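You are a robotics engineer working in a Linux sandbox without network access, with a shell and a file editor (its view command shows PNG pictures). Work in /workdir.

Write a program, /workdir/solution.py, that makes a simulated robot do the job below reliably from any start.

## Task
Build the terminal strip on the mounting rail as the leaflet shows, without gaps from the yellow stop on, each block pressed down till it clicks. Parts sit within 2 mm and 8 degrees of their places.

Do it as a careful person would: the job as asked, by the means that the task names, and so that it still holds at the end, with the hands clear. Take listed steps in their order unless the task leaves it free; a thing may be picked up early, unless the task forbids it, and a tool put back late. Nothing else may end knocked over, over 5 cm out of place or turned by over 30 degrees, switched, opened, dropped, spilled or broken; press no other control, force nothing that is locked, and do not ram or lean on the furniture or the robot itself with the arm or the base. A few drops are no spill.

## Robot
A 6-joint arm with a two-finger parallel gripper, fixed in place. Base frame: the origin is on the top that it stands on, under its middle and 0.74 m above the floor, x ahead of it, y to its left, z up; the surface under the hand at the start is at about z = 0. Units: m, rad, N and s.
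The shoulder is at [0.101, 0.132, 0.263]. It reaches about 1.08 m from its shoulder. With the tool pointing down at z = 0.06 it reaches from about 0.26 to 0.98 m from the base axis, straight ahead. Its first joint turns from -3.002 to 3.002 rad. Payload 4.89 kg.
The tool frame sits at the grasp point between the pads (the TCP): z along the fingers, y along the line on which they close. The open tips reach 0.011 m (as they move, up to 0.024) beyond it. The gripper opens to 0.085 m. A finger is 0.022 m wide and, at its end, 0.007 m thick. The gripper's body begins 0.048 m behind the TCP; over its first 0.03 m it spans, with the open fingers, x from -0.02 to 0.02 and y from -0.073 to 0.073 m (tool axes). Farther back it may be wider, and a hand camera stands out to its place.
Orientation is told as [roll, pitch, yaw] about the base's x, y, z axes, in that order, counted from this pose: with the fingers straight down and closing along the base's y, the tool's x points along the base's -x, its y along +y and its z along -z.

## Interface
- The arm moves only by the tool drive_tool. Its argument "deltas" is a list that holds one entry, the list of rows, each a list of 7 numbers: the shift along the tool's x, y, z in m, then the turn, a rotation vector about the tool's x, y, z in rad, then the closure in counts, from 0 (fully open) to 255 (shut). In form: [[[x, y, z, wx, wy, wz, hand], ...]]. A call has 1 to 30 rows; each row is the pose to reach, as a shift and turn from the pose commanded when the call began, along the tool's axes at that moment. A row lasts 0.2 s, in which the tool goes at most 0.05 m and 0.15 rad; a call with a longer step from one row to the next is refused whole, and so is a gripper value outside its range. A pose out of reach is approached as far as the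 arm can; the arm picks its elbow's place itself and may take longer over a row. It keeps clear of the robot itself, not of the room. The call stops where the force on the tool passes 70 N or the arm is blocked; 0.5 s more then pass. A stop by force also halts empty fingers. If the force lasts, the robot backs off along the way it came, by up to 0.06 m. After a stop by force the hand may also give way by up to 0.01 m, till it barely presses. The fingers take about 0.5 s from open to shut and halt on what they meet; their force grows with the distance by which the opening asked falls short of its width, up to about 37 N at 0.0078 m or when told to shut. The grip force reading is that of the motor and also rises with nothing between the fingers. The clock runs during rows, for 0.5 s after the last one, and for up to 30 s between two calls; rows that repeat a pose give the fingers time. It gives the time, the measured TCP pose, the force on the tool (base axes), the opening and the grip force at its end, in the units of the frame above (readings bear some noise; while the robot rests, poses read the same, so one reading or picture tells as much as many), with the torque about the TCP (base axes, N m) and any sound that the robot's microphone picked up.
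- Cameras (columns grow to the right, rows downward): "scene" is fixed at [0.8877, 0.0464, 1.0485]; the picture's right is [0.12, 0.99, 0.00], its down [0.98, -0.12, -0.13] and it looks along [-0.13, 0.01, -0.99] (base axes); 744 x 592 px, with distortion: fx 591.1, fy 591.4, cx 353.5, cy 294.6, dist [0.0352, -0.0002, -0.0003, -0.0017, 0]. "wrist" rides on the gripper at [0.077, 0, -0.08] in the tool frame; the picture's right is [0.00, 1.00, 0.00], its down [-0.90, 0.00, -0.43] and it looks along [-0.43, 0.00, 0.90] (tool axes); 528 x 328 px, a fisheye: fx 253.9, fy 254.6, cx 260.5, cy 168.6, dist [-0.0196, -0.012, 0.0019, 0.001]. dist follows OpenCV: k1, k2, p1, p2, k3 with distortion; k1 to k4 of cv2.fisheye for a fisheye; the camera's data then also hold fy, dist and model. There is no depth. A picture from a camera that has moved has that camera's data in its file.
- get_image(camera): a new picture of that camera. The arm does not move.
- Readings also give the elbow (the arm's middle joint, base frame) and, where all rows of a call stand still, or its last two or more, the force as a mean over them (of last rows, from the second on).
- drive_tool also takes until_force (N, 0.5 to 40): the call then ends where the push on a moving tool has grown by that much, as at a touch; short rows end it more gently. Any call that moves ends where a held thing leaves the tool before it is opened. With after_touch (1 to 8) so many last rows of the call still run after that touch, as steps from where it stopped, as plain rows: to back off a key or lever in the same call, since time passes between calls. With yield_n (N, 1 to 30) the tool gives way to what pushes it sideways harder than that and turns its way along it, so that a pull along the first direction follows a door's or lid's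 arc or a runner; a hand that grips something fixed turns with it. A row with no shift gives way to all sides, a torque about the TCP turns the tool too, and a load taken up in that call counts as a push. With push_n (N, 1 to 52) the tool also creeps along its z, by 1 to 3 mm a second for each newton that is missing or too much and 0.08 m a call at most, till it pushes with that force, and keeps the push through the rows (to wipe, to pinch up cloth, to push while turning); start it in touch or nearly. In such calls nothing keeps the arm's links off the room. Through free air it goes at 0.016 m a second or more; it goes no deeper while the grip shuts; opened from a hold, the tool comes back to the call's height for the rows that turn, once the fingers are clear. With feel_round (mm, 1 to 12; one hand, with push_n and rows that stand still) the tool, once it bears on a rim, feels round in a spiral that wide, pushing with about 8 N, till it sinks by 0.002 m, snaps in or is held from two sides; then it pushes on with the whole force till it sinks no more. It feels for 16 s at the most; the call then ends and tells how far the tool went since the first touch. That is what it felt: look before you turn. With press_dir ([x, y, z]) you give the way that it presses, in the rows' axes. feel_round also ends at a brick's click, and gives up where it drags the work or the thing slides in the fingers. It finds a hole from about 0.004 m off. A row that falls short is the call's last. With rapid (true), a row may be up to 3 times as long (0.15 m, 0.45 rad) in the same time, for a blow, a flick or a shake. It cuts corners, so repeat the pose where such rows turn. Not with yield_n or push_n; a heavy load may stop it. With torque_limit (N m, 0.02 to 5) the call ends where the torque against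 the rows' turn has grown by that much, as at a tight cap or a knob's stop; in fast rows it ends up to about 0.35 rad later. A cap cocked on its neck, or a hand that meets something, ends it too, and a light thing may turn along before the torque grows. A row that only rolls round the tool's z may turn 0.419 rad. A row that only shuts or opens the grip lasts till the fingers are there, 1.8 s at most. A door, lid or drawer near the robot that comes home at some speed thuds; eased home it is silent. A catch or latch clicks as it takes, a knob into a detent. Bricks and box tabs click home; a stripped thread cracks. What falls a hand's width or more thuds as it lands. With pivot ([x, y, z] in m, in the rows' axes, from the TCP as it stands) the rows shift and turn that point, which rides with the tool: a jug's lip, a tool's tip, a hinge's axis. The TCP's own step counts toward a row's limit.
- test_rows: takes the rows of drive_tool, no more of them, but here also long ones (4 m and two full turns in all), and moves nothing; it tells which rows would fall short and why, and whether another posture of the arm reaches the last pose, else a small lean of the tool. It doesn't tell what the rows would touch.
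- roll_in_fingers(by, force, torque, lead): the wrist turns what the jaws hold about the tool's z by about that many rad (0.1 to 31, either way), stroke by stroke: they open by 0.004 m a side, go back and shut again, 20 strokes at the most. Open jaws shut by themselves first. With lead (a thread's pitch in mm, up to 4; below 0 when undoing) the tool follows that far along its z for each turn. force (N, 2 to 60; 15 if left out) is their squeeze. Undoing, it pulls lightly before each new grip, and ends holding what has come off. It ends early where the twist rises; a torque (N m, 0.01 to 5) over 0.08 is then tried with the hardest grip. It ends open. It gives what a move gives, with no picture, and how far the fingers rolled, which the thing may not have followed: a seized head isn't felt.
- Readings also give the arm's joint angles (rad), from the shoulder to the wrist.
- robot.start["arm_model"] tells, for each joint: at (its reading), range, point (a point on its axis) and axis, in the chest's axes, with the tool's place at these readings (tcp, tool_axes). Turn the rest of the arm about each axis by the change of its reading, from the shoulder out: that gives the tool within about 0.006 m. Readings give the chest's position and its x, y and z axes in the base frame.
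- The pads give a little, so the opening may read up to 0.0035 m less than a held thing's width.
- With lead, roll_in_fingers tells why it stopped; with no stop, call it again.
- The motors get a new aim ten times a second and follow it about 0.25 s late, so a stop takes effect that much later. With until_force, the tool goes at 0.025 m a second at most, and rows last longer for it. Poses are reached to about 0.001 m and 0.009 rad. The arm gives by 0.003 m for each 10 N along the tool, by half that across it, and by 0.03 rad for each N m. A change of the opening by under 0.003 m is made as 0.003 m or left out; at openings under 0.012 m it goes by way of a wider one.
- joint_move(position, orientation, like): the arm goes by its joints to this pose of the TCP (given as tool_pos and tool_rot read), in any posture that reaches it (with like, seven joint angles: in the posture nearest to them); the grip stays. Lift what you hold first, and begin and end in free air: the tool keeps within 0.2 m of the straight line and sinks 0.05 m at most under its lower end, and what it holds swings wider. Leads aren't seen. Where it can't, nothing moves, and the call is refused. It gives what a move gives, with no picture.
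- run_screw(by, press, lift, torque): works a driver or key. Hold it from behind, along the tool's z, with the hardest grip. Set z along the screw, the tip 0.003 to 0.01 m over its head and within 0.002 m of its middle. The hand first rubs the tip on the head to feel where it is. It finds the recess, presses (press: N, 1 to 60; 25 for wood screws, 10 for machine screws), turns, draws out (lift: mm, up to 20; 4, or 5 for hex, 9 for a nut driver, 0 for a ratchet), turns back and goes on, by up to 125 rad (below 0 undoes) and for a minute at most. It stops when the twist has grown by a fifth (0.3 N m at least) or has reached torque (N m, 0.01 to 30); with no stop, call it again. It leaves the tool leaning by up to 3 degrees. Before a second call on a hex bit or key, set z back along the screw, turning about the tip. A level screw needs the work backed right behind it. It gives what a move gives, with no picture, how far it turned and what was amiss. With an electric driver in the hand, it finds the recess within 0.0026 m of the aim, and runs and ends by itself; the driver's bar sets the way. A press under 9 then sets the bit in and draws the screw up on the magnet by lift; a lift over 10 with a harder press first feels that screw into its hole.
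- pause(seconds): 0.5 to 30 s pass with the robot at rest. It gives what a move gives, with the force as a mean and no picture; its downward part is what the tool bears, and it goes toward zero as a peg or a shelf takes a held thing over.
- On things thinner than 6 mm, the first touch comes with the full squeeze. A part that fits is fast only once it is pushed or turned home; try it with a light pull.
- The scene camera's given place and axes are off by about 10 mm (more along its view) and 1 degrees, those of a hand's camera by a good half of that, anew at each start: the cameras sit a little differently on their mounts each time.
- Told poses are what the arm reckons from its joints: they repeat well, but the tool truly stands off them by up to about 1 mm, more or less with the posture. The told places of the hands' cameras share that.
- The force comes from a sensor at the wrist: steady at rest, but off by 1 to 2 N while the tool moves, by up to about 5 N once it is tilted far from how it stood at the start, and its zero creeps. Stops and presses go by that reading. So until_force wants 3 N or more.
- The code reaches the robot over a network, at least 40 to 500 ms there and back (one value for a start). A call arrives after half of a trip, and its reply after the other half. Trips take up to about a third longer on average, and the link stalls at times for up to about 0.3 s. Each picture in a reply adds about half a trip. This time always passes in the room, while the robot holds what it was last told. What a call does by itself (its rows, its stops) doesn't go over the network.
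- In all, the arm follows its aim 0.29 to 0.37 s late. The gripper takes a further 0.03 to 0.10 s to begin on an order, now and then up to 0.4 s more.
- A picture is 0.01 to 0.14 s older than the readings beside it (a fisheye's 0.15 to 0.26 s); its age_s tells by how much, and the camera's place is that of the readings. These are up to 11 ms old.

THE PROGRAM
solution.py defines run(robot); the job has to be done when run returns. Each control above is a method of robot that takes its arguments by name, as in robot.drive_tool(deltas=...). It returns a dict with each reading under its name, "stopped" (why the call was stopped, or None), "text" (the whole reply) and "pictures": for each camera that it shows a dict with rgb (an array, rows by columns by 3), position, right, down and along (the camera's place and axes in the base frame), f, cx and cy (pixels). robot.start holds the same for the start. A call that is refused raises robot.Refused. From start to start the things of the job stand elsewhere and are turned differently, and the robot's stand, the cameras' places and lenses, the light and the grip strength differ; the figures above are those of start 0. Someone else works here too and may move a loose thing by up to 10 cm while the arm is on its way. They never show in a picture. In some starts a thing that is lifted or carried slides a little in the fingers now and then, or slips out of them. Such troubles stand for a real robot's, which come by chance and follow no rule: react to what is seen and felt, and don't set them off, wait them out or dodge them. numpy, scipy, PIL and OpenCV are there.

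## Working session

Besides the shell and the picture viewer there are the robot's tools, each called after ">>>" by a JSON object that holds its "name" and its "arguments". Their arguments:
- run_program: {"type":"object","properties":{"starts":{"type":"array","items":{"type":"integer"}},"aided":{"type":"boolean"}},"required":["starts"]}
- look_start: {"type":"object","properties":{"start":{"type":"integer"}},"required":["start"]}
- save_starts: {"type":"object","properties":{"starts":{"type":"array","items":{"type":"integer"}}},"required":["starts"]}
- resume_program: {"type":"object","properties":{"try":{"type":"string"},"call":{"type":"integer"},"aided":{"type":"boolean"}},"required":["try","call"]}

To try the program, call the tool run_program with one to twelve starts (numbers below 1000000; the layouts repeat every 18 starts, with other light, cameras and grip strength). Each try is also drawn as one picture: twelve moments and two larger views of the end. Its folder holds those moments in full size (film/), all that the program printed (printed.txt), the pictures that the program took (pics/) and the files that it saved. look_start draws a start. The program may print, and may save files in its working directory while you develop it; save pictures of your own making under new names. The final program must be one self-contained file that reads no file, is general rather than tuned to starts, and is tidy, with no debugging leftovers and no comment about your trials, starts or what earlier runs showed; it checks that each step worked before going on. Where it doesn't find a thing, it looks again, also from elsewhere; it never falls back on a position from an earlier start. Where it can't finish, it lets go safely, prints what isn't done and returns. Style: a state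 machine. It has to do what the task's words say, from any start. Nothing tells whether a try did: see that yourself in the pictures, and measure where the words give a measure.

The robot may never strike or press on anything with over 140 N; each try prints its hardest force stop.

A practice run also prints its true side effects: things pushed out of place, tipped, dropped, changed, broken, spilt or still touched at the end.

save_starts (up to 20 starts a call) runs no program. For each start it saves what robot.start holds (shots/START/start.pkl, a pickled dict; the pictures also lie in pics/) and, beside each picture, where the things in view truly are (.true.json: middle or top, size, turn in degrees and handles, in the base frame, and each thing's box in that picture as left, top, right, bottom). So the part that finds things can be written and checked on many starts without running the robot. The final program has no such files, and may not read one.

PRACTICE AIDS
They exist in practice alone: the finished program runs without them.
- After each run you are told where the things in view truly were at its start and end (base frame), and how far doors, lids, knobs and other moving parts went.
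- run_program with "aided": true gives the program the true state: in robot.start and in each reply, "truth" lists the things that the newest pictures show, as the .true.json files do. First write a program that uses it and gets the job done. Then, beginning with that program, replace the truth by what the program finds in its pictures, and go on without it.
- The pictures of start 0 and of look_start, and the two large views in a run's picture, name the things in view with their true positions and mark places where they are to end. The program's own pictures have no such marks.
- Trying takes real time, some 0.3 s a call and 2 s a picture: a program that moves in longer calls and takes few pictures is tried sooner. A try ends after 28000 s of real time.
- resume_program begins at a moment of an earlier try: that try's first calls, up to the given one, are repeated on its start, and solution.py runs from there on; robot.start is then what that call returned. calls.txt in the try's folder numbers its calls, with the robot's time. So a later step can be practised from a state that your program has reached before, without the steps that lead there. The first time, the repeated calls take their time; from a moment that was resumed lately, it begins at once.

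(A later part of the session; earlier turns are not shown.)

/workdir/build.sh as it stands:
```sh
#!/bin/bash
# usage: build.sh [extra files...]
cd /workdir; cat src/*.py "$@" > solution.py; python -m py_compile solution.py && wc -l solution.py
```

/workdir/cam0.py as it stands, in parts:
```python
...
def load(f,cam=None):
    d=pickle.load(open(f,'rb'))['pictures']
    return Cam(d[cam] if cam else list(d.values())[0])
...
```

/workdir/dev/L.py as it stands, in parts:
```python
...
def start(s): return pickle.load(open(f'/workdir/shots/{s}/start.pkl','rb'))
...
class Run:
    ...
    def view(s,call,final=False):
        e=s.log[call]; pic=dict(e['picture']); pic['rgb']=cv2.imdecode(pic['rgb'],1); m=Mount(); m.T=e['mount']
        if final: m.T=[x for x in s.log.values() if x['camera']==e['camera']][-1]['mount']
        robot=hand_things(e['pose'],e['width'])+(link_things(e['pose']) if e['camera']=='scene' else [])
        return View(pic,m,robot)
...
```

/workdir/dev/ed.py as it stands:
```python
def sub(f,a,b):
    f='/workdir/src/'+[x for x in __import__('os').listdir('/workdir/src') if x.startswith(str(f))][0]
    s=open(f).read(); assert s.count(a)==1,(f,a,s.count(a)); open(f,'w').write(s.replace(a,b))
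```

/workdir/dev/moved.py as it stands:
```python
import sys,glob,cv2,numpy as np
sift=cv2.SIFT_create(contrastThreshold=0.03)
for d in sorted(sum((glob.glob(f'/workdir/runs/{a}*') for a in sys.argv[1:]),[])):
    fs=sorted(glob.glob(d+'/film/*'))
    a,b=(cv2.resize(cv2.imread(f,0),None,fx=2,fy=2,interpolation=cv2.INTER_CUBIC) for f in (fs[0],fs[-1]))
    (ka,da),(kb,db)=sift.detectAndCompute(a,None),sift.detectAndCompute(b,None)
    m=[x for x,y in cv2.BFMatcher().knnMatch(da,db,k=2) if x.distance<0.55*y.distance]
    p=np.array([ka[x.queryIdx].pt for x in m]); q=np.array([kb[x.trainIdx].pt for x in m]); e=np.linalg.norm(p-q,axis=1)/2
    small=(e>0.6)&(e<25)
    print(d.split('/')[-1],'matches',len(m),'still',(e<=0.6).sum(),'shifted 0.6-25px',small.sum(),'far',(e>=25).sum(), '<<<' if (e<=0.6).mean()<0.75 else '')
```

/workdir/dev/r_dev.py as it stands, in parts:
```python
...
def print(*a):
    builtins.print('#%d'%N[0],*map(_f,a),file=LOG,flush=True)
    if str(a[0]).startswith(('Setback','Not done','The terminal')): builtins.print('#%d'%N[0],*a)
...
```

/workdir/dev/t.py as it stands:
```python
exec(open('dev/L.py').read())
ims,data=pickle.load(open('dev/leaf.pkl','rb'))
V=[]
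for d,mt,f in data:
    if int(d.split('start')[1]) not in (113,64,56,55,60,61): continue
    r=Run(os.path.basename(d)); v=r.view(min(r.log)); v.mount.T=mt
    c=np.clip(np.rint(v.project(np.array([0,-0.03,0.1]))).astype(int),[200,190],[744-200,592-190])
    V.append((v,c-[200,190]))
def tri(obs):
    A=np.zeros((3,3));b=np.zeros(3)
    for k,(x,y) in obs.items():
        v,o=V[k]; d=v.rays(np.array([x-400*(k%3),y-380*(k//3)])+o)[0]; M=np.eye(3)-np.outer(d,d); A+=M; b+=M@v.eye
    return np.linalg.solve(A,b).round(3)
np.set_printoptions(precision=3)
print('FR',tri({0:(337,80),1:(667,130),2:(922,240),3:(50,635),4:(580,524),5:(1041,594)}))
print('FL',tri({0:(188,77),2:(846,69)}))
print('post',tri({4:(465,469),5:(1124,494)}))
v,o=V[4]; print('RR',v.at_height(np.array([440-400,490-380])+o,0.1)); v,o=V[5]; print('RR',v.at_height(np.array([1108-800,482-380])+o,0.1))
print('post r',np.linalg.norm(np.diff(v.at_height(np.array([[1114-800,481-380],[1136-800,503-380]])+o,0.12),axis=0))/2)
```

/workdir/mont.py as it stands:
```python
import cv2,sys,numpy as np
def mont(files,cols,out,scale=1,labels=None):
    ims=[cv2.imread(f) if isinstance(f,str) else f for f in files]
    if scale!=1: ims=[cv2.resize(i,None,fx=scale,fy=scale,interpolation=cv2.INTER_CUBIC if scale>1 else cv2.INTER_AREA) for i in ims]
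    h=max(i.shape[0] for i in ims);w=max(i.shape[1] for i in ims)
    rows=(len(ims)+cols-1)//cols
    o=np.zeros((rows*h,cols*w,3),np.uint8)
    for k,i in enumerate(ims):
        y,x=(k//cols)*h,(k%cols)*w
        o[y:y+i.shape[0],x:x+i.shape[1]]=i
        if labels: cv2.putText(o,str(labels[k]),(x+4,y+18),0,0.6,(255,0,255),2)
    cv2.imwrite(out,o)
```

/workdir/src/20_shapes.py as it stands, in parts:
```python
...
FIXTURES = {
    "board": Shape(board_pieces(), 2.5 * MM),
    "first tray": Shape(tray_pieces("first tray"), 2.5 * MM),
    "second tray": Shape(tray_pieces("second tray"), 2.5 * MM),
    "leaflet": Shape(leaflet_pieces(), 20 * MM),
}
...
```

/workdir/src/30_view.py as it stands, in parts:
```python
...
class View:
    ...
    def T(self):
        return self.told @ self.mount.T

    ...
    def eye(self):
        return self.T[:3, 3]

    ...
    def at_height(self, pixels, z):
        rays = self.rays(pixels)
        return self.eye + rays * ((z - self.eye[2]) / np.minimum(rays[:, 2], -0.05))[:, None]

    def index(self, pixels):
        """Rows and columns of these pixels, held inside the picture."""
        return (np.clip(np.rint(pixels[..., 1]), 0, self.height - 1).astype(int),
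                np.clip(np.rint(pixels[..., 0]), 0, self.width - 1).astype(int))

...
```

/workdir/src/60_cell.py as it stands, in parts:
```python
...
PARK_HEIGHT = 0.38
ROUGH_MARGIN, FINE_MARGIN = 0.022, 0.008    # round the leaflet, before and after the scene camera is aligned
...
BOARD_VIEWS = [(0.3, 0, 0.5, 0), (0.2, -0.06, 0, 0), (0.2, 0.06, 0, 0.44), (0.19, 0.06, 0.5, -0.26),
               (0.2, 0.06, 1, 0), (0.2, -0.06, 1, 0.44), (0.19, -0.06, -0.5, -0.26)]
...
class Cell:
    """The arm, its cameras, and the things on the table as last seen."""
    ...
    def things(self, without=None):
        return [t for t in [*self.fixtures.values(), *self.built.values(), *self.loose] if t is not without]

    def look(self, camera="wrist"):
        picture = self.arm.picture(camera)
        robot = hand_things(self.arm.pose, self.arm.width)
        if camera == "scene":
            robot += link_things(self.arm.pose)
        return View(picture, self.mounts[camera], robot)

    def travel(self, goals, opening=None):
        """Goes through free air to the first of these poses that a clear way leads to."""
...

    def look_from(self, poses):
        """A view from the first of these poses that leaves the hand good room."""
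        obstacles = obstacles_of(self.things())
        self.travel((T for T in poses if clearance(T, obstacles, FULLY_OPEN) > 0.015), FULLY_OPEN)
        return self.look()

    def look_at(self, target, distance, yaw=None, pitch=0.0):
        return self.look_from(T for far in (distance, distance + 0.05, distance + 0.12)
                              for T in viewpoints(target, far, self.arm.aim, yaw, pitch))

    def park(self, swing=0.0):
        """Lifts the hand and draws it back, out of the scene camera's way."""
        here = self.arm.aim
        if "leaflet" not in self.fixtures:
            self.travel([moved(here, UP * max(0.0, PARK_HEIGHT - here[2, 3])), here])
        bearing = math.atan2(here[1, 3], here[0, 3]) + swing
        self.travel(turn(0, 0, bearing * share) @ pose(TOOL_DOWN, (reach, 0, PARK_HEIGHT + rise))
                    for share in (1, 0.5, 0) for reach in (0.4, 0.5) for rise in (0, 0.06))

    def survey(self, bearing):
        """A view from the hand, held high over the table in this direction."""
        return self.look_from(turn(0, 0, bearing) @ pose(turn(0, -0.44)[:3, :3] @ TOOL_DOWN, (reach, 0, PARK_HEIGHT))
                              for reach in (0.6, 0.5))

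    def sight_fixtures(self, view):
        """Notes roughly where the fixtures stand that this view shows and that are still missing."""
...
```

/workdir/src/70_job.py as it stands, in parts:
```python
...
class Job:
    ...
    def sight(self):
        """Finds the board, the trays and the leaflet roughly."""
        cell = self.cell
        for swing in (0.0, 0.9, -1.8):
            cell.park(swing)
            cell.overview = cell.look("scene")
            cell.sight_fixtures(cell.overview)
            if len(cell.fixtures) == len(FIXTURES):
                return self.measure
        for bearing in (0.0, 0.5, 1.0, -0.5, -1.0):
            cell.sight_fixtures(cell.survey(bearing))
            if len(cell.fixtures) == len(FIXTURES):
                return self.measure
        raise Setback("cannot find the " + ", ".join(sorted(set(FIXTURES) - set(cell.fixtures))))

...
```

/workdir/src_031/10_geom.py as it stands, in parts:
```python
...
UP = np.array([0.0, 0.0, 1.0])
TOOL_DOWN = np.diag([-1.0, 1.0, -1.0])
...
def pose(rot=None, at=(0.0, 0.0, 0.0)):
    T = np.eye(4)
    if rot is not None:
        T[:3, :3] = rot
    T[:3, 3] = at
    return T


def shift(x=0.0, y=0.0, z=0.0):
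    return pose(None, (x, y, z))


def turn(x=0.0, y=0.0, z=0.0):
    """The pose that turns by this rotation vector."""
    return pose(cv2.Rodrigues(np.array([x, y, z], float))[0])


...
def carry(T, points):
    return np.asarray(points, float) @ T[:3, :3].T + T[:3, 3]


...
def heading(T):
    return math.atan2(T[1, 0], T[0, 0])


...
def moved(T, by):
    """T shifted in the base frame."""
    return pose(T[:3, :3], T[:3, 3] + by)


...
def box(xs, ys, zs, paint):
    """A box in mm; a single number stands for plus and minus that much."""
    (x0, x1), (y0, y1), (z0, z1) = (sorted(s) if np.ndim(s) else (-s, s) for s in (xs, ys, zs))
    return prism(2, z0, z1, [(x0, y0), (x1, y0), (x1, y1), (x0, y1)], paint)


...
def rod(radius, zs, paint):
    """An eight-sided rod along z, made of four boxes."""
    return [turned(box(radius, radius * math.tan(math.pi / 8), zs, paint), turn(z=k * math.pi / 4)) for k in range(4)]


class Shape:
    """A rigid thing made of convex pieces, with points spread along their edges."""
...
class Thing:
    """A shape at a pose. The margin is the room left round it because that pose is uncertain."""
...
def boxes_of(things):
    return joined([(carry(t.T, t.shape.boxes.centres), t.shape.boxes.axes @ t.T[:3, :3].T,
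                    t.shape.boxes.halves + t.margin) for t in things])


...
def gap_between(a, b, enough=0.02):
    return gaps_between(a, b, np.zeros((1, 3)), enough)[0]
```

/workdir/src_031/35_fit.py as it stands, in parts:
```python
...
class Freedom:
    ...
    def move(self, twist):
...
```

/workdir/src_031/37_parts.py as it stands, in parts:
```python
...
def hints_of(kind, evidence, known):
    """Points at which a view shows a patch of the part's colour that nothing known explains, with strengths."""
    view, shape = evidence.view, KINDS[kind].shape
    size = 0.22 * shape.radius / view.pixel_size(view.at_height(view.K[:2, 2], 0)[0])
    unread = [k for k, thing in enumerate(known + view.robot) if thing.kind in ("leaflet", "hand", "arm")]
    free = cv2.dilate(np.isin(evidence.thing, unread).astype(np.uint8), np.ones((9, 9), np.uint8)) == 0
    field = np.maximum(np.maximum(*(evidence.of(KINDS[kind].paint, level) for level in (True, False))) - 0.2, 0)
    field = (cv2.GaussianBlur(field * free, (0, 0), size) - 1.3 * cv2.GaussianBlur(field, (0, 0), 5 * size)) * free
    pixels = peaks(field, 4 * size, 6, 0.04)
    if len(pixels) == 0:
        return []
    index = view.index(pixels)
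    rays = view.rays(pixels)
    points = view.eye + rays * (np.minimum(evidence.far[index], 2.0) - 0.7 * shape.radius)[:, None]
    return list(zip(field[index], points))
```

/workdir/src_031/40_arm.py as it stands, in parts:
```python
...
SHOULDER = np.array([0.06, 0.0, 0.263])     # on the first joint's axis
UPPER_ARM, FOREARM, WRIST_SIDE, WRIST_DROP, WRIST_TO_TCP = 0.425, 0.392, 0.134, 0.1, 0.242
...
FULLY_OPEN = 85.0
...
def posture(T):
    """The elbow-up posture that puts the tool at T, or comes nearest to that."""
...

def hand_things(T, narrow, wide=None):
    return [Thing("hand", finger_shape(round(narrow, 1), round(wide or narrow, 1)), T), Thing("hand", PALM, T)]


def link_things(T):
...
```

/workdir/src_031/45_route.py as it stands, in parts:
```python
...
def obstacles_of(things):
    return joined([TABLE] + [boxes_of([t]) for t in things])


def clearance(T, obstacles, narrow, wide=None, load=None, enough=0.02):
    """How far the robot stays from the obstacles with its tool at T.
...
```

```bash
cd /workdir && cat >> dev/t.py <<'EOF'
for k,(x,y) in [(0,(337,80)),(0,(188,77)),(1,(667,130)),(1,(793,88)),(2,(922,240)),(2,(846,69)),(2,(800,288)),(3,(50,635)),(4,(580,524)),(4,(440,490)),(5,(1041,594))]:
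    v,o=V[k]; print(k,v.at_height(np.array([x-400*(k%3),y-380*(k//3)])+o,0.1))
EOF
python dev/t.py | tail -11
```

```text
0 [[-0.113  0.129  0.1  ]]
0 [[0.158 0.129 0.1  ]]
1 [[ 0.152 -0.215  0.1  ]]
1 [[-0.057 -0.182  0.1  ]]
2 [[ 0.149 -0.208  0.1  ]]
2 [[0.159 0.122 0.1  ]]
2 [[-0.059 -0.182  0.1  ]]
3 [[ 0.146 -0.227  0.1  ]]
4 [[ 0.159 -0.214  0.1  ]]
4 [[-0.11  -0.227  0.1  ]]
5 [[ 0.155 -0.218  0.1  ]]
```

```bash
cd /workdir && cat > dev/t.py <<'EOF'
exec(open('dev/L.py').read())
post=Thing('a',Shape(rod(28,(100,1100),'hand'),0.1),shift(-0.085,-0.172))
for d in sorted(glob.glob('runs/029*')+glob.glob('runs/030*')+glob.glob('runs/036*')):
    r=Run(os.path.basename(d)); T=r.log[min(r.log)]['pose']; st=posture(T)
    short=any(l.startswith('#2 ') and 'out of reach' in l for l in open(d+'/log.txt'))
    L=link_things(T); H=hand_things(T,85)
    g=[gap_between(boxes_of([t]),boxes_of([post]),0.2) for t in H+L]
    print(d[5:],int(short),T[:3,3],st.angles,'post',round(min(g)*1000),int(np.argmin(g)),'hand-upper',round(1000*gap_between(boxes_of(H),boxes_of(L[:3]),0.2)),'hand-fore',round(1000*gap_between(boxes_of(H),boxes_of(L[3:4]),0.2)),'elbow',st.elbow)
EOF
python dev/t.py; python -c "
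import pickle; d=pickle.load(open('/workdir/shots/0/start.pkl','rb')); print(d['arm_model'])" | cut -c1-1500
```

```text
029_start54 0 [0.29 0.22 0.38] [ 0.34  0.    0.   -0.32] post 36 5 hand-upper 156 hand-fore 74 elbow [-0.13 -0.07  0.63]
029_start55 0 [0.33 0.15 0.38] [ 0.07  0.    0.   -0.37] post 85 5 hand-upper 148 hand-fore 72 elbow [-0.15 -0.01  0.63]
029_start56 0 [ 0.13 -0.33  0.38] [-1.76 -0.    0.   -0.56] post 21 6 hand-upper 159 hand-fore 72 elbow [0.09 0.17 0.65]
029_start57 1 [0.19 0.37 0.38] [ 0.89  0.   -0.    0.02] post 18 4 hand-upper 200 hand-fore 49 elbow [-0.01 -0.09  0.67]
029_start58 1 [0.26 0.3  0.38] [ 0.61 -0.   -0.    0.  ] post -16 4 hand-upper 171 hand-fore 50 elbow [-0.07 -0.09  0.66]
029_start59 0 [ 0.35 -0.06  0.38] [-0.67  0.    0.   -0.49] post 148 5 hand-upper 145 hand-fore 70 elbow [-0.11  0.14  0.63]
029_start60 0 [0.35 0.07 0.38] [-0.23 -0.    0.   -0.42] post 123 5 hand-upper 143 hand-fore 71 elbow [-0.16  0.05  0.63]
029_start61 0 [ 0.13 -0.34  0.38] [-1.78  0.   -0.   -0.57] post 17 6 hand-upper 161 hand-fore 72 elbow [0.1  0.17 0.65]
029_start62 0 [0.34 0.12 0.38] [-0.04  0.   -0.   -0.39] post 101 5 hand-upper 145 hand-fore 72 elbow [-0.16  0.01  0.63]
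030_start63 1 [0.25 0.32 0.38] [ 0.66  0.   -0.   -0.07] post -12 4 hand-upper 180 hand-fore 56 elbow [-0.05 -0.09  0.66]
030_start64 0 [ 0.19 -0.31  0.38] [-1.59  0.   -0.   -0.57] post 53 6 hand-upper 160 hand-fore 72 elbow [0.06 0.19 0.64]
030_start65 1 [0.14 0.39 0.38] [ 1.03 -0.   -0.    0.05] post 15 4 hand-upper 200 hand-fore 47 elbow [-0.   -0.1   0.67]
030_start66 0 [0.36 0.05 0.38] [-0.3  -0.    0.01 -0.43] post 129 5 hand-upper 142 hand-fore 70 elbow [-0.15  0.07  0.63]
030_start67 1 [ 0.09 -0.39  0.38] [-1.85  0.   -0.   -0.72] post 8 6 hand-upper 200 hand-fore 71 elbow [0.09 0.11 0.67]
030_start68 1 [0.25 0.32 0.38] [ 0.65 -0.   -0.    0.07] post -13 4 hand-upper 179 hand-fore 47 elbow [-0.06 -0.09  0.66]
030_start69 0 [0.26 0.25 0.38] [ 0.49  0.   -0.   -0.3 ] post 7 5 hand-upper 160 hand-fore 72 elbow [-0.12 -0.09  0.64]
030_start70 1 [0.09 0.39 0.38] [ 1.15 -0.   -0.    0.27] post 8 4 hand-upper 200 hand-fore 53 elbow [ 0.01 -0.11  0.67]
030_start71 0 [ 0.28 -0.23  0.38] [-1.26  0.   -0.   -0.56] post 100 6 hand-upper 160 hand-fore 71 elbow [-0.    0.2   0.64]
036_start113 1 [ 0.03 -0.45  0.38] [-1.94 -0.   -0.   -0.91] post -4 5 hand-upper 200 hand-fore 71 elbow [0.08 0.06 0.68]
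036_start250 1 [0.17 0.38 0.38] [ 0.95 -0.   -0.   -0.1 ] post 18 4 hand-upper 200 hand-fore 57 elbow [-0.01 -0.09  0.67]
036_start258 0 [ 0.38 -0.14  0.38] [-0.81  0.    0.   -0.46] post 135 6 hand-upper 160 hand-fore 75 elbow [-0.06  0.13  0.65]
{'at': [-0.29845, -0.04189, 0.0, 1.87413, 1.83329, 1.57027, -0.29897], 'range': [[-2.96706, 2.96706], [-1.65806, 1.95477], [0.0, 0.0], [0.03491, 2.86234], [-1.15192, 4.76475], [-2.96706, 2.96706], [-3.05433, 3.05433]], 'point': [[0.06, 0.0, 0.0], [0.1006, 0.1319, 0.0], [0.1006, 0.1319, 0.0], [0.045, 0.0119, 0.4247], [0.407, -0.0994, 0.3234], [0.4443, 0.022, 0.3234], [0.54, -0.0074, 0.2235]], 'axis': [[0.0, 0.0, 1.0], [0.294, 0.9558, 0.0], [0.0, 0.0, 0.0], [0.294, 0.9558, 0.0], [-0.294, -0.9558, 0.0], [-0.9558, 0.294, -0.0011], [0.0012, 0.0001, -1.0]], 'slides': [False, False, False, False, False, False, False], 'tcp': [0.5402, -0.0074, 0.0814], 'tool_axes': [[-1.0, -0.0006, -0.0012], [-0.0006, 1.0, 0.0001], [0.0012, 0.0001, -1.0]]}
```

```bash
cd /workdir && python - <<'EOF'
import sys; sys.path.insert(0,'dev')
from ed import sub
sub('40','''

def hand_things(T, narrow, wide=None):''','''# The plate that the arm stands on, and the post on its corner with the room that the arm leaves round it.
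STAND = [Thing("stand", Shape([box((-118, 160), (-222, 130), (0, 100), "hand")], 0.1), np.eye(4)),
         Thing("stand", Shape(rod(46, (100, 1100), "hand"), 0.1), shift(-0.085, -0.172))]


def hand_things(T, narrow, wide=None):''')
sub('45','''for t in things])''','''for t in things + STAND])''')
sub('37','''    unread = [k for k, thing in enumerate(known + view.robot) if thing.kind in ("leaflet", "hand", "arm")]
''','''    unread = [k for k, thing in enumerate(known + view.robot) if thing.kind == "leaflet" or thing in view.robot]
''')
sub('60','''        robot = hand_things(self.arm.pose, self.arm.width)
''','''        robot = hand_things(self.arm.pose, self.arm.width) + STAND
''')
s=open('src/60_cell.py').read()
a=s.index('    def park(self'); b=s.index('    def survey(')
s=s[:a]+'''    def park(self, swing=0.0):
        """Lifts the hand and draws it back, out of the scene camera's way.

        The first joint turns only by this swing, since the shoulder's housing could sweep the leaflet.
        """
        here = self.arm.aim
        if "leaflet" not in self.fixtures:
            self.travel([moved(here, UP * max(0.0, PARK_HEIGHT - here[2, 3])), here])
        facing = posture(here).angles[0] + swing
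        self.travel(shift(*SHOULDER[:2]) @ turn(z=facing * share) @ pose(TOOL_DOWN, (reach, WRIST_SIDE, height))
                    for share in (1, 0.5, 0) for reach in (0.28, 0.33, 0.38, 0.44)
                    for height in (PARK_HEIGHT, PARK_HEIGHT + 0.06))

'''+s[b:]
open('src/60_cell.py','w').write(s)
sub('70','''        """Finds the board, the trays and the leaflet roughly."""
        cell = self.cell
''','''        """Finds the board, the trays and the leaflet roughly; the first look comes before any move."""
        cell = self.cell
        cell.sight_fixtures(cell.look("scene"))
''')
EOF
sed -n 60,76p src/40_arm.py; cat > dev/t.py <<'EOF'
exec(open('dev/L.py').read())
# gap of logged poses to the stand
S=boxes_of(STAND)
for d in sorted(glob.glob('runs/029*')+glob.glob('runs/030*')):
    r=Run(os.path.basename(d)); cs=sorted(r.log)[1:]
    g=[gap_between(boxes_of(hand_things(r.log[c]['pose'],r.log[c]['width'])+link_things(r.log[c]['pose'])),S,0.1) for c in cs]
    print(d[9:],round(min(g)*1000),end='; ')
print()
ims,data=pickle.load(open('dev/leaf.pkl','rb'))
ref={int(d.split('start')[1])%18:f for d,_,f in data}
out=[]
for s in sorted(int(x) for x in os.listdir('shots')):
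  for known in (0,1):
    d=start(s); cell=Cell(type('R',(),dict(start=d))); a=cell.arm; L=Thing('leaflet',FIXTURES['leaflet'],ref[s%18]['leaflet'])
    if known: cell.fixtures['leaflet']=Thing('leaflet',L.shape,L.T,ROUGH_MARGIN)
    rows=[a.aim]
    def follow(p,free=False): rows.extend(p); a.aim=p[-1]; return True
    a.follow=follow; q0=posture(a.aim).angles[0]
    try: cell.park()
    except Setback as e: print(s,known,e); continue
    g=[gap_between(boxes_of(hand_things(T,85)+link_things(T)),boxes_of([L]),0.1) for T in rows]
    gs=min(gap_between(boxes_of(hand_things(T,85)+link_things(T)),S,0.1) for T in rows)
    out.append((round(min(g)*1000),round(g[0]*1000),s,known,round(max(abs(posture(T).angles[0]-q0) for T in rows),2),round(gs*1000),round(float(np.linalg.norm(a.aim[:2,3]-SHOULDER[:2])),2),len(rows)))
print(sorted(out)[:10]); print(sorted(out,key=lambda o:-o[4])[:6]); print(sorted(out,key=lambda o:o[5])[:6]); print(Counter(o[6] for o in out))
EOF
python dev/t.py
```

```text
PALM = Shape([box(22, 73, (-78, -48), "hand"), box(44, 65, (-170, -78), "hand"), box(48, 48, (-300, -170), "hand"),
              box((44, 104), 20, (-124, -68), "hand"), box((-78, -44), 38, (-148, -82), "hand")], 50 * MM)
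# The shoulder, the upper arm, the elbow, the forearm and the two links of the wrist: radius and extent (mm).
LINKS = [Shape(rod(radius, extent, "hand"), 0.1) for radius, extent in (
    (60, (0, 215)), (54, (0, 425)), (60, (-45, 210)), (48, (0, 392)), (50, (-60, 185)), (50, (-55, 150)))]
# The plate that the arm stands on, and the post on its corner with the room that the arm leaves round it.
STAND = [Thing("stand", Shape([box((-118, 160), (-222, 130), (0, 100), "hand")], 0.1), np.eye(4)),
         Thing("stand", Shape(rod(46, (100, 1100), "hand"), 0.1), shift(-0.085, -0.172))]


def hand_things(T, narrow, wide=None):
    return [Thing("hand", finger_shape(round(narrow, 1), round(wide or narrow, 1)), T), Thing("hand", PALM, T)]


def link_things(T):
start54 100; start55 47; start56 36; start57 55; start58 73; start59 55; start60 100; start61 50; start62 65; start63 98; start64 81; start65 72; start66 78; start67 36; start68 60; start69 54; start70 74; start71 100; 
239 0 no clear way leads there
[(8, 8, 226, 0, np.float64(0.0), 100, 0.31, 12), (8, 8, 226, 1, np.float64(0.0), 100, 0.31, 7), (14, 14, 205, 0, np.float64(0.0), 100, 0.31, 13), (14, 14, 205, 1, np.float64(0.0), 100, 0.31, 9), (16, 17, 228, 1, np.float64(0.0), 100, 0.31, 10), (17, 17, 228, 0, np.float64(0.0), 100, 0.31, 15), (33, 33, 244, 0, np.float64(0.0), 67, 0.31, 17), (33, 33, 244, 1, np.float64(0.0), 67, 0.31, 14), (38, 38, 28, 0, np.float64(0.0), 96, 0.31, 11), (38, 38, 28, 1, np.float64(0.0), 96, 0.31, 7)]
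[(38, 38, 239, 1, np.float64(0.94), -12, 0.31, 16), (100, 100, 0, 0, np.float64(0.0), 100, 0.31, 11), (100, 100, 0, 1, np.float64(0.0), 100, 0.31, 8), (100, 100, 1, 0, np.float64(0.0), 27, 0.31, 10), (100, 100, 1, 1, np.float64(0.0), 27, 0.31, 7), (100, 100, 2, 0, np.float64(0.0), 100, 0.31, 12)]
[(38, 38, 239, 1, np.float64(0.94), -12, 0.31, 16), (100, 100, 4, 0, np.float64(0.0), 1, 0.4, 16), (100, 100, 4, 1, np.float64(0.0), 1, 0.4, 12), (100, 100, 29, 0, np.float64(0.0), 1, 0.4, 16), (100, 100, 29, 1, np.float64(0.0), 1, 0.4, 12), (100, 100, 230, 0, np.float64(0.0), 2, 0.4, 17)]
Counter({0.31: 143, 0.4: 44, 0.46: 4})
```

```bash
cd /workdir && python - <<'EOF'
import sys; sys.path.insert(0,'dev')
from ed import sub
sub('40','''# The plate that the arm stands on, and the post on its corner with the room that the arm leaves round it.
''','''# The plate that the arm stands on, and the post on its corner.
''')
sub('40','rod(46, (100, 1100)','rod(30, (100, 1100)')
s=open('src/60_cell.py').read()
a=s.index('    def look_from('); b=s.index('    def look_at(')
s=s[:a]+'''    def roomy(self, poses):
        """Those of the poses that leave the arm and the open hand good room."""
        obstacles = obstacles_of(self.things())
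        return (T for T in poses if clearance(T, obstacles, FULLY_OPEN) > 0.015)

    def look_from(self, poses):
        self.travel(self.roomy(poses), FULLY_OPEN)
        return self.look()

'''+s[b:]
a=s.index('        if "leaflet" not in self.fixtures:\n            self.travel'); b=s.index('    def survey(')
s=s[:a]+'''        if "leaflet" not in self.fixtures:
            with contextlib.suppress(Unreachable):
                self.travel([moved(here, UP * max(0.0, PARK_HEIGHT - here[2, 3]))])
        facing = posture(here).angles[0] + swing
        planes = [shift(*SHOULDER[:2]) @ turn(z=facing * share) @ shift(y=WRIST_SIDE) for share in (1, 0.5, 0)]
        self.travel(self.roomy(plane @ pose(TOOL_DOWN, (reach, 0, PARK_HEIGHT + rise)) for plane in planes
                               for reach in (0.28, 0.33, 0.38, 0.44, 0.52) for rise in (0, 0.06)))

'''+s[b:]
open('src/60_cell.py','w').write(s)
EOF
cat > dev/t_open.py <<'EOF'
exec(open('dev/L.py').read())
if len(sys.argv)>2: ROUGH_MARGIN=float(sys.argv[2])
ims,data=pickle.load(open('dev/leaf.pkl','rb'))
ref={int(d.split('start')[1])%18:f for d,_,f in data}
out=[]; rng=np.random.default_rng(1)
for s in sorted(int(x) for x in os.listdir('shots'))[int(sys.argv[1])::2]:
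  for k in range(5):
    d=start(s); cell=Cell(type('R',(),dict(start=d))); a=cell.arm; f=ref[s%18]; L=Thing('leaflet',FIXTURES['leaflet'],f['leaflet'])
    ang=k*math.pi/2+s; err=0.045*np.array([math.cos(ang),math.sin(ang),0])
    if k<4:
        for n in f: cell.fixtures[n]=Thing(n,FIXTURES[n],moved(f[n],err),ROUGH_MARGIN*(n=='leaflet'))
    rows=[a.aim]
    def follow(p,free=False): rows.extend(p); a.aim=p[-1]; return True
    a.follow=follow; cell.look=lambda *x:None; q0=posture(a.aim).angles[0]
    try:
        cell.park(); dq=abs(posture(a.aim).angles[0]-q0)
        if k<4:
            B=cell.fixtures['board'].T; distance,along,facing,pitch=BOARD_VIEWS[0]
            cell.look_at(carry(B,(along,0,0.02)),distance,heading(B)+facing*math.pi,pitch)
    except Setback as e: print('FAIL',s,s%18,k,e,len(rows)); continue
    g=[gap_between(boxes_of(hand_things(T,85)+link_things(T)),boxes_of([L]),0.1) for T in rows]
    out.append((round(min(g)*1000),round(g[0]*1000),s,s%18,k,round(float(dq),2)))
print(len(out),sorted(out)[:12]); print([o for o in out if o[4]==4 and o[5]>0.01])
EOF
export OMP_NUM_THREADS=1 OPENBLAS_NUM_THREADS=1; for m in 0.022 0.035; do echo margin $m; python dev/t_open.py 0 $m > v/f0.txt &  python dev/t_open.py 1 $m > v/f1.txt; wait; cat v/f0.txt v/f1.txt; done
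```

```text
margin 0.022
240 [(8, 8, 226, 10, 0, 0.0), (8, 8, 226, 10, 1, 0.0), (8, 8, 226, 10, 2, 0.0), (8, 8, 226, 10, 3, 0.0), (8, 8, 226, 10, 4, 0.0), (16, 17, 228, 12, 0, 0.0), (16, 17, 228, 12, 2, 0.0), (16, 17, 228, 12, 3, 0.0), (17, 17, 228, 12, 1, 0.0), (17, 17, 228, 12, 4, 0.0), (33, 33, 244, 10, 0, 0.0), (33, 33, 244, 10, 1, 0.69)]
[]
240 [(14, 14, 205, 7, 0, 0.0), (14, 14, 205, 7, 1, 0.0), (14, 14, 205, 7, 2, 0.0), (14, 14, 205, 7, 3, 0.0), (14, 14, 205, 7, 4, 0.0), (38, 38, 239, 5, 0, 0.94), (38, 38, 239, 5, 1, 0.94), (38, 38, 239, 5, 2, 0.94), (38, 38, 239, 5, 3, 0.94), (38, 38, 239, 5, 4, 0.94), (51, 65, 7, 7, 0, 0.0), (53, 65, 7, 7, 1, 0.0)]
[(38, 38, 239, 5, 4, 0.94)]
margin 0.035
240 [(8, 8, 226, 10, 0, 0.0), (8, 8, 226, 10, 1, 0.0), (8, 8, 226, 10, 2, 0.0), (8, 8, 226, 10, 3, 0.0), (8, 8, 226, 10, 4, 0.0), (16, 17, 228, 12, 0, 0.0), (16, 17, 228, 12, 1, 0.0), (16, 17, 228, 12, 2, 0.0), (16, 17, 228, 12, 3, 0.0), (17, 17, 228, 12, 4, 0.0), (33, 33, 244, 10, 0, 0.0), (33, 33, 244, 10, 1, 0.69)]
[]
240 [(14, 14, 205, 7, 0, 0.0), (14, 14, 205, 7, 1, 0.0), (14, 14, 205, 7, 2, 0.0), (14, 14, 205, 7, 3, 0.0), (14, 14, 205, 7, 4, 0.0), (38, 38, 239, 5, 0, 0.94), (38, 38, 239, 5, 1, 0.94), (38, 38, 239, 5, 2, 0.94), (38, 38, 239, 5, 3, 0.94), (38, 38, 239, 5, 4, 0.94), (51, 65, 7, 7, 0, 0.0), (53, 65, 7, 7, 1, 0.0)]
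[(38, 38, 239, 5, 4, 0.94)]
```

```bash
cd /workdir && ./build.sh dev/r_dev.py
```

```text
2221 solution.py
```

>>> {"name": "run_program", "arguments": {"starts": [239,226,205,228,64,230], "aided": true}}

```text
start 239: the program ran to its end; ended at 632 s after 370 calls; force stops 0; side effects: none; picture: runs/037_start239/film.png
truly, at the start (base frame, m): jumper bridge middle [0.276, -0.812, 0.014], turned -118.0 degrees; white group marker middle [0.29, -0.574, 0.015], turned -137.0 degrees; jumper bridge middle [0.337, -0.451, 0.014], turned -163.0 degrees; yellow group marker middle [0.422, -0.337, 0.015], turned -55.0 degrees; end stop middle [0.463, -0.868, 0.03], turned 95.0 degrees; grey terminal middle [0.456, -0.781, 0.033], turned 95.0 degrees; grey terminal middle [0.555, -0.816, 0.033], turned 95.0 degrees; grey terminal middle [0.34, -0.306, 0.033], turned 124.0 degrees; earth terminal middle [0.459, -0.825, 0.033], turned 95.0 degrees; partition plate middle [0.419, -0.252, 0.037], turned 124.0 degrees; red terminal middle [0.551, -0.772, 0.033], turned 95.0 degrees; red terminal middle [0.365, -0.343, 0.033], turned 124.0 degrees; blue terminal middle [0.452, -0.737, 0.033], turned 95.0 degrees; blue terminal middle [0.315, -0.27, 0.033], turned 124.0 degrees; earth terminal middle [0.29, -0.234, 0.033], turned 124.0 degrees; end stop middle [0.394, -0.216, 0.03], turned 124.0 degrees
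truly, at the end (base frame, m): jumper bridge middle [0.41, -0.538, 0.072], turned -90.0 degrees; white group marker middle [0.41, -0.608, 0.067], turned -90.0 degrees; jumper bridge middle [0.41, -0.514, 0.072], turned 90.0 degrees; yellow group marker middle [0.41, -0.484, 0.067], turned -90.0 degrees; end stop middle [0.41, -0.484, 0.044], turned 90.0 degrees; grey terminal middle [0.41, -0.597, 0.046], turned 90.0 degrees; grey terminal middle [0.41, -0.573, 0.046], turned 90.0 degrees; grey terminal middle [0.41, -0.585, 0.046], turned 90.0 degrees; earth terminal middle [0.41, -0.495, 0.046], turned 90.0 degrees; partition plate middle [0.41, -0.552, 0.051], turned 90.0 degrees; red terminal middle [0.41, -0.532, 0.046], turned 90.0 degrees; red terminal middle [0.41, -0.544, 0.046], turned 90.0 degrees; blue terminal middle [0.41, -0.519, 0.046], turned 90.0 degrees; blue terminal middle [0.41, -0.507, 0.046], turned 90.0 degrees; earth terminal middle [0.41, -0.56, 0.046], turned -90.0 degrees; end stop middle [0.41, -0.608, 0.044], turned 90.0 degrees
#370 The terminal strip is built.

start 226: the program ran to its end; ended at 715 s after 376 calls; force stops 0; side effects: none; picture: runs/037_start226/film.png
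truly, at the start (base frame, m): jumper bridge middle [0.18, -0.407, 0.014], turned 57.0 degrees; white group marker middle [0.567, -0.332, 0.015], turned 124.0 degrees; jumper bridge middle [0.653, -0.329, 0.014], turned -61.0 degrees; yellow group marker middle [0.928, -0.307, 0.015], turned -86.0 degrees; end stop middle [0.297, -0.446, 0.03], turned -24.0 degrees; grey terminal middle [0.378, -0.481, 0.033], turned -24.0 degrees; grey terminal middle [0.299, -0.551, 0.033], turned -24.0 degrees; grey terminal middle [0.774, -0.285, 0.033], turned -6.0 degrees; earth terminal middle [0.338, -0.464, 0.033], turned -24.0 degrees; partition plate middle [0.764, -0.381, 0.037], turned -6.0 degrees; red terminal middle [0.34, -0.569, 0.033], turned -24.0 degrees; red terminal middle [0.73, -0.281, 0.033], turned -6.0 degrees; blue terminal middle [0.418, -0.499, 0.033], turned -24.0 degrees; blue terminal middle [0.817, -0.29, 0.033], turned -6.0 degrees; earth terminal middle [0.861, -0.294, 0.033], turned -6.0 degrees; end stop middle [0.807, -0.385, 0.03], turned -6.0 degrees
truly, at the end (base frame, m): jumper bridge middle [0.586, -0.41, 0.072], turned 0.0 degrees; white group marker middle [0.492, -0.41, 0.067], turned 180.0 degrees; jumper bridge middle [0.562, -0.41, 0.072], turned -180.0 degrees; yellow group marker middle [0.616, -0.41, 0.067], turned 180.0 degrees; end stop middle [0.492, -0.41, 0.044], turned 0.0 degrees; grey terminal middle [0.503, -0.41, 0.046], turned 0.0 degrees; grey terminal middle [0.515, -0.41, 0.046], turned 0.0 degrees; grey terminal middle [0.528, -0.41, 0.046], turned 0.0 degrees; earth terminal middle [0.54, -0.41, 0.046], turned 0.0 degrees; partition plate middle [0.548, -0.41, 0.051], turned 0.0 degrees; red terminal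 middle [0.556, -0.41, 0.046], turned 0.0 degrees; red terminal middle [0.568, -0.41, 0.046], turned 0.0 degrees; blue terminal middle [0.58, -0.41, 0.046], turned 0.0 degrees; blue terminal middle [0.593, -0.41, 0.046], turned 0.0 degrees; earth terminal middle [0.605, -0.41, 0.046], turned 0.0 degrees; end stop middle [0.616, -0.41, 0.044], turned 1.0 degrees
#376 The terminal strip is built.

start 205: the program ran to its end; ended at 771 s after 356 calls; force stops 0; side effects: none; picture: runs/037_start205/film.png
truly, at the start (base frame, m): jumper bridge middle [0.197, -0.419, 0.014], turned 38.0 degrees; white group marker middle [0.62, -0.49, 0.015], turned 80.0 degrees; jumper bridge middle [0.826, -0.556, 0.014], turned 7.0 degrees; yellow group marker middle [0.925, -0.322, 0.015], turned -156.0 degrees; end stop middle [0.252, -0.448, 0.03], turned 8.0 degrees; grey terminal middle [0.339, -0.435, 0.033], turned 8.0 degrees; grey terminal middle [0.309, -0.537, 0.033], turned 8.0 degrees; grey terminal middle [0.777, -0.354, 0.033], turned -8.0 degrees; earth terminal middle [0.295, -0.442, 0.033], turned 8.0 degrees; partition plate middle [0.764, -0.449, 0.037], turned -8.0 degrees; red terminal middle [0.353, -0.53, 0.033], turned 8.0 degrees; red terminal middle [0.734, -0.348, 0.033], turned -8.0 degrees; blue terminal middle [0.382, -0.429, 0.033], turned 8.0 degrees; blue terminal middle [0.821, -0.36, 0.033], turned -8.0 degrees; earth terminal middle [0.865, -0.366, 0.033], turned -8.0 degrees; end stop middle [0.808, -0.455, 0.03], turned -8.0 degrees
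truly, at the end (base frame, m): jumper bridge middle [0.562, -0.41, 0.072], turned 180.0 degrees; white group marker middle [0.492, -0.41, 0.067], turned 0.0 degrees; jumper bridge middle [0.586, -0.41, 0.072], turned 1.0 degrees; yellow group marker middle [0.616, -0.41, 0.067], turned 180.0 degrees; end stop middle [0.616, -0.41, 0.044], turned 0.0 degrees; grey terminal middle [0.503, -0.41, 0.046], turned 0.0 degrees; grey terminal middle [0.528, -0.41, 0.046], turned 0.0 degrees; grey terminal middle [0.515, -0.41, 0.046], turned 0.0 degrees; earth terminal middle [0.605, -0.41, 0.046], turned 0.0 degrees; partition plate middle [0.548, -0.41, 0.051], turned -1.0 degrees; red terminal middle [0.568, -0.41, 0.046], turned 0.0 degrees; red terminal middle [0.556, -0.41, 0.046], turned 0.0 degrees; blue terminal middle [0.593, -0.41, 0.046], turned 0.0 degrees; blue terminal middle [0.581, -0.41, 0.046], turned 0.0 degrees; earth terminal middle [0.54, -0.41, 0.046], turned 0.0 degrees; end stop middle [0.492, -0.41, 0.044], turned 0.0 degrees
#356 The terminal strip is built.

start 228: the program ran to its end; ended at 764 s after 426 calls; force stops 0; side effects: none; picture: runs/037_start228/film.png
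truly, at the start (base frame, m): jumper bridge middle [0.496, -0.352, 0.004], turned -139.0 degrees; white group marker middle [0.573, -0.458, 0.015], turned -170.0 degrees; jumper bridge middle [1.036, -0.228, 0.014], turned 20.0 degrees; yellow group marker middle [0.541, -0.282, 0.013], turned 26.0 degrees; end stop middle [0.3, -0.284, 0.03], turned -5.0 degrees; grey terminal middle [0.387, -0.291, 0.033], turned -5.0 degrees; grey terminal middle [0.336, -0.383, 0.033], turned -5.0 degrees; grey terminal middle [0.872, -0.172, 0.033], turned 3.0 degrees; earth terminal middle [0.344, -0.288, 0.033], turned -5.0 degrees; partition plate middle [0.877, -0.267, 0.037], turned 3.0 degrees; red terminal middle [0.38, -0.387, 0.033], turned -5.0 degrees; red terminal middle [0.828, -0.174, 0.033], turned 3.0 degrees; blue terminal middle [0.431, -0.295, 0.033], turned -5.0 degrees; blue terminal middle [0.916, -0.169, 0.033], turned 3.0 degrees; earth terminal middle [0.96, -0.167, 0.033], turned 3.0 degrees; end stop middle [0.921, -0.265, 0.03], turned 3.0 degrees
truly, at the end (base frame, m): jumper bridge middle [0.686, -0.31, 0.072], turned 0.0 degrees; white group marker middle [0.592, -0.31, 0.067], turned 180.0 degrees; jumper bridge middle [0.662, -0.31, 0.072], turned 0.0 degrees; yellow group marker middle [0.716, -0.31, 0.067], turned 0.0 degrees; end stop middle [0.716, -0.31, 0.044], turned 0.0 degrees; grey terminal middle [0.603, -0.31, 0.046], turned 0.0 degrees; grey terminal middle [0.627, -0.31, 0.046], turned 0.0 degrees; grey terminal middle [0.615, -0.31, 0.046], turned 0.0 degrees; earth terminal middle [0.64, -0.31, 0.046], turned -180.0 degrees; partition plate middle [0.648, -0.31, 0.051], turned 0.0 degrees; red terminal middle [0.668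, -0.31, 0.046], turned 0.0 degrees; red terminal middle [0.656, -0.31, 0.046], turned 0.0 degrees; blue terminal middle [0.68, -0.31, 0.046], turned 0.0 degrees; blue terminal middle [0.693, -0.31, 0.046], turned 0.0 degrees; earth terminal middle [0.705, -0.31, 0.046], turned 0.0 degrees; end stop middle [0.592, -0.31, 0.044], turned 0.0 degrees
#129 Setback: the earth terminal is not between the jaws
#385 Setback: the move was stopped: stopped in row 4: the held thing left the tool; the commanded pose is now the measured one
#426 The terminal strip is built.

start 64: the program ran to its end; ended at 734 s after 373 calls; force stops 0; side effects: none; picture: runs/037_start64/film.png
truly, at the start (base frame, m): jumper bridge middle [0.18, -0.407, 0.014], turned 57.0 degrees; white group marker middle [0.567, -0.332, 0.015], turned 124.0 degrees; jumper bridge middle [0.653, -0.329, 0.014], turned -61.0 degrees; yellow group marker middle [0.928, -0.307, 0.015], turned -86.0 degrees; end stop middle [0.297, -0.446, 0.03], turned -24.0 degrees; grey terminal middle [0.378, -0.481, 0.033], turned -24.0 degrees; grey terminal middle [0.299, -0.551, 0.033], turned -24.0 degrees; grey terminal middle [0.774, -0.285, 0.033], turned -6.0 degrees; earth terminal middle [0.338, -0.464, 0.033], turned -24.0 degrees; partition plate middle [0.764, -0.381, 0.037], turned -6.0 degrees; red terminal middle [0.34, -0.569, 0.033], turned -24.0 degrees; red terminal middle [0.73, -0.281, 0.033], turned -6.0 degrees; blue terminal middle [0.418, -0.499, 0.033], turned -24.0 degrees; blue terminal middle [0.817, -0.29, 0.033], turned -6.0 degrees; earth terminal middle [0.861, -0.294, 0.033], turned -6.0 degrees; end stop middle [0.807, -0.385, 0.03], turned -6.0 degrees
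truly, at the end (base frame, m): jumper bridge middle [0.586, -0.41, 0.072], turned 0.0 degrees; white group marker middle [0.492, -0.41, 0.067], turned -180.0 degrees; jumper bridge middle [0.562, -0.41, 0.072], turned 0.0 degrees; yellow group marker middle [0.616, -0.41, 0.067], turned -180.0 degrees; end stop middle [0.492, -0.41, 0.044], turned 0.0 degrees; grey terminal middle [0.503, -0.41, 0.046], turned 0.0 degrees; grey terminal middle [0.515, -0.41, 0.046], turned 0.0 degrees; grey terminal middle [0.527, -0.41, 0.046], turned 0.0 degrees; earth terminal middle [0.54, -0.41, 0.046], turned 0.0 degrees; partition plate middle [0.548, -0.41, 0.051], turned 1.0 degrees; red terminal middle [0.556, -0.41, 0.046], turned 0.0 degrees; red terminal middle [0.568, -0.41, 0.046], turned 0.0 degrees; blue terminal middle [0.581, -0.41, 0.046], turned 0.0 degrees; blue terminal middle [0.593, -0.41, 0.046], turned 0.0 degrees; earth terminal middle [0.605, -0.41, 0.046], turned 0.0 degrees; end stop middle [0.616, -0.41, 0.044], turned 1.0 degrees
#373 The terminal strip is built.

start 230: the program ran to its end; ended at 619 s after 369 calls; force stops 0; side effects: none; picture: runs/037_start230/film.png
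truly, at the start (base frame, m): jumper bridge middle [0.634, 0.38, 0.022], turned 12.0 degrees; white group marker middle [0.429, 0.38, 0.015], turned -29.0 degrees; jumper bridge middle [0.448, 0.342, 0.014], turned -25.0 degrees; yellow group marker middle [0.452, 0.288, 0.015], turned 105.0 degrees; end stop middle [0.91, 0.48, 0.03], turned -140.0 degrees; grey terminal middle [0.842, 0.424, 0.033], turned -140.0 degrees; grey terminal middle [0.814, 0.526, 0.033], turned -140.0 degrees; grey terminal middle [0.419, 0.171, 0.033], turned -123.0 degrees; earth terminal middle [0.876, 0.452, 0.033], turned -140.0 degrees; partition plate middle [0.338, 0.222, 0.037], turned -123.0 degrees; red terminal middle [0.781, 0.497, 0.033], turned -140.0 degrees; red terminal middle [0.443, 0.208, 0.033], turned -123.0 degrees; blue terminal middle [0.809, 0.395, 0.033], turned -140.0 degrees; blue terminal middle [0.396, 0.133, 0.033], turned -123.0 degrees; earth terminal middle [0.372, 0.096, 0.033], turned -123.0 degrees; end stop middle [0.315, 0.185, 0.03], turned -123.0 degrees
truly, at the end (base frame, m): jumper bridge middle [0.551, 0.352, 0.072], turned 45.0 degrees; white group marker middle [0.599, 0.402, 0.067], turned 45.0 degrees; jumper bridge middle [0.533, 0.335, 0.072], turned -135.0 degrees; yellow group marker middle [0.512, 0.314, 0.067], turned 45.0 degrees; end stop middle [0.512, 0.314, 0.044], turned -135.0 degrees; grey terminal middle [0.592, 0.394, 0.046], turned -135.0 degrees; grey terminal middle [0.575, 0.377, 0.046], turned -135.0 degrees; grey terminal middle [0.583, 0.385, 0.046], turned -135.0 degrees; earth terminal middle [0.52, 0.322, 0.046], turned -135.0 degrees; partition plate middle [0.56, 0.362, 0.051], turned -135.0 degrees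; red terminal middle [0.554, 0.356, 0.046], turned -135.0 degrees; red terminal middle [0.546, 0.348, 0.046], turned -135.0 degrees; blue terminal middle [0.537, 0.339, 0.046], turned -135.0 degrees; blue terminal middle [0.528, 0.33, 0.046], turned -135.0 degrees; earth terminal middle [0.566, 0.368, 0.046], turned 45.0 degrees; end stop middle [0.6, 0.402, 0.044], turned -135.0 degrees
#369 The terminal strip is built.
```

```bash
cd /workdir && ls runs | tail -20 && python dev/moved.py 037; grep -c "out of reach" runs/037*/log.txt; cat final.sh
```

```text
030_start71
031_start108
031_start109
031_start110
031_start111
031_start112
031_start113
031_start114
031_start115
031_start116
032_start113
036_start113
036_start250
036_start258
037_start205
037_start226
037_start228
037_start230
037_start239
037_start64
037_start205 matches 1050 still 1045 shifted 0.6-25px 3 far 2 
037_start226 matches 786 still 777 shifted 0.6-25px 6 far 3 
037_start228 matches 732 still 727 shifted 0.6-25px 3 far 2 
037_start230 matches 1040 still 1034 shifted 0.6-25px 2 far 4 
037_start239 matches 727 still 719 shifted 0.6-25px 7 far 1 
037_start64 matches 927 still 924 shifted 0.6-25px 3 far 0 
runs/037_start205/log.txt:0
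runs/037_start226/log.txt:0
runs/037_start228/log.txt:0
runs/037_start230/log.txt:0
runs/037_start239/log.txt:0
runs/037_start64/log.txt:0
#!/bin/bash
cd /workdir; python - <<'PY'
import glob, re
text = "\n\n\n".join(open(f).read().strip("\n") for f in sorted(glob.glob("src/*.py"))) + "\n"
text = "".join(l for l in text.splitlines(True) if not re.match(r"\s*trace\(", l))
text = text.replace("import Rotation\n\n\n# ---", "import Rotation\n\n# ---")
open("solution.py", "w").write(text)
PY
python -m py_compile solution.py && wc -l solution.py
```

```bash
cd /workdir && wc -l src/*.py && ls
```

```text
    22 src/00_head.py
   243 src/10_geom.py
   201 src/20_shapes.py
   239 src/30_view.py
   131 src/35_fit.py
   242 src/37_parts.py
   179 src/40_arm.py
    72 src/45_route.py
   188 src/50_grips.py
   261 src/60_cell.py
   398 src/70_job.py
  2176 total
__pycache__
base0.py
base1.py
build.sh
cam0.py
dev
final.sh
mont.py
pics
runs
shots
solution.py
src
src_031
start0
t1.py
v
```

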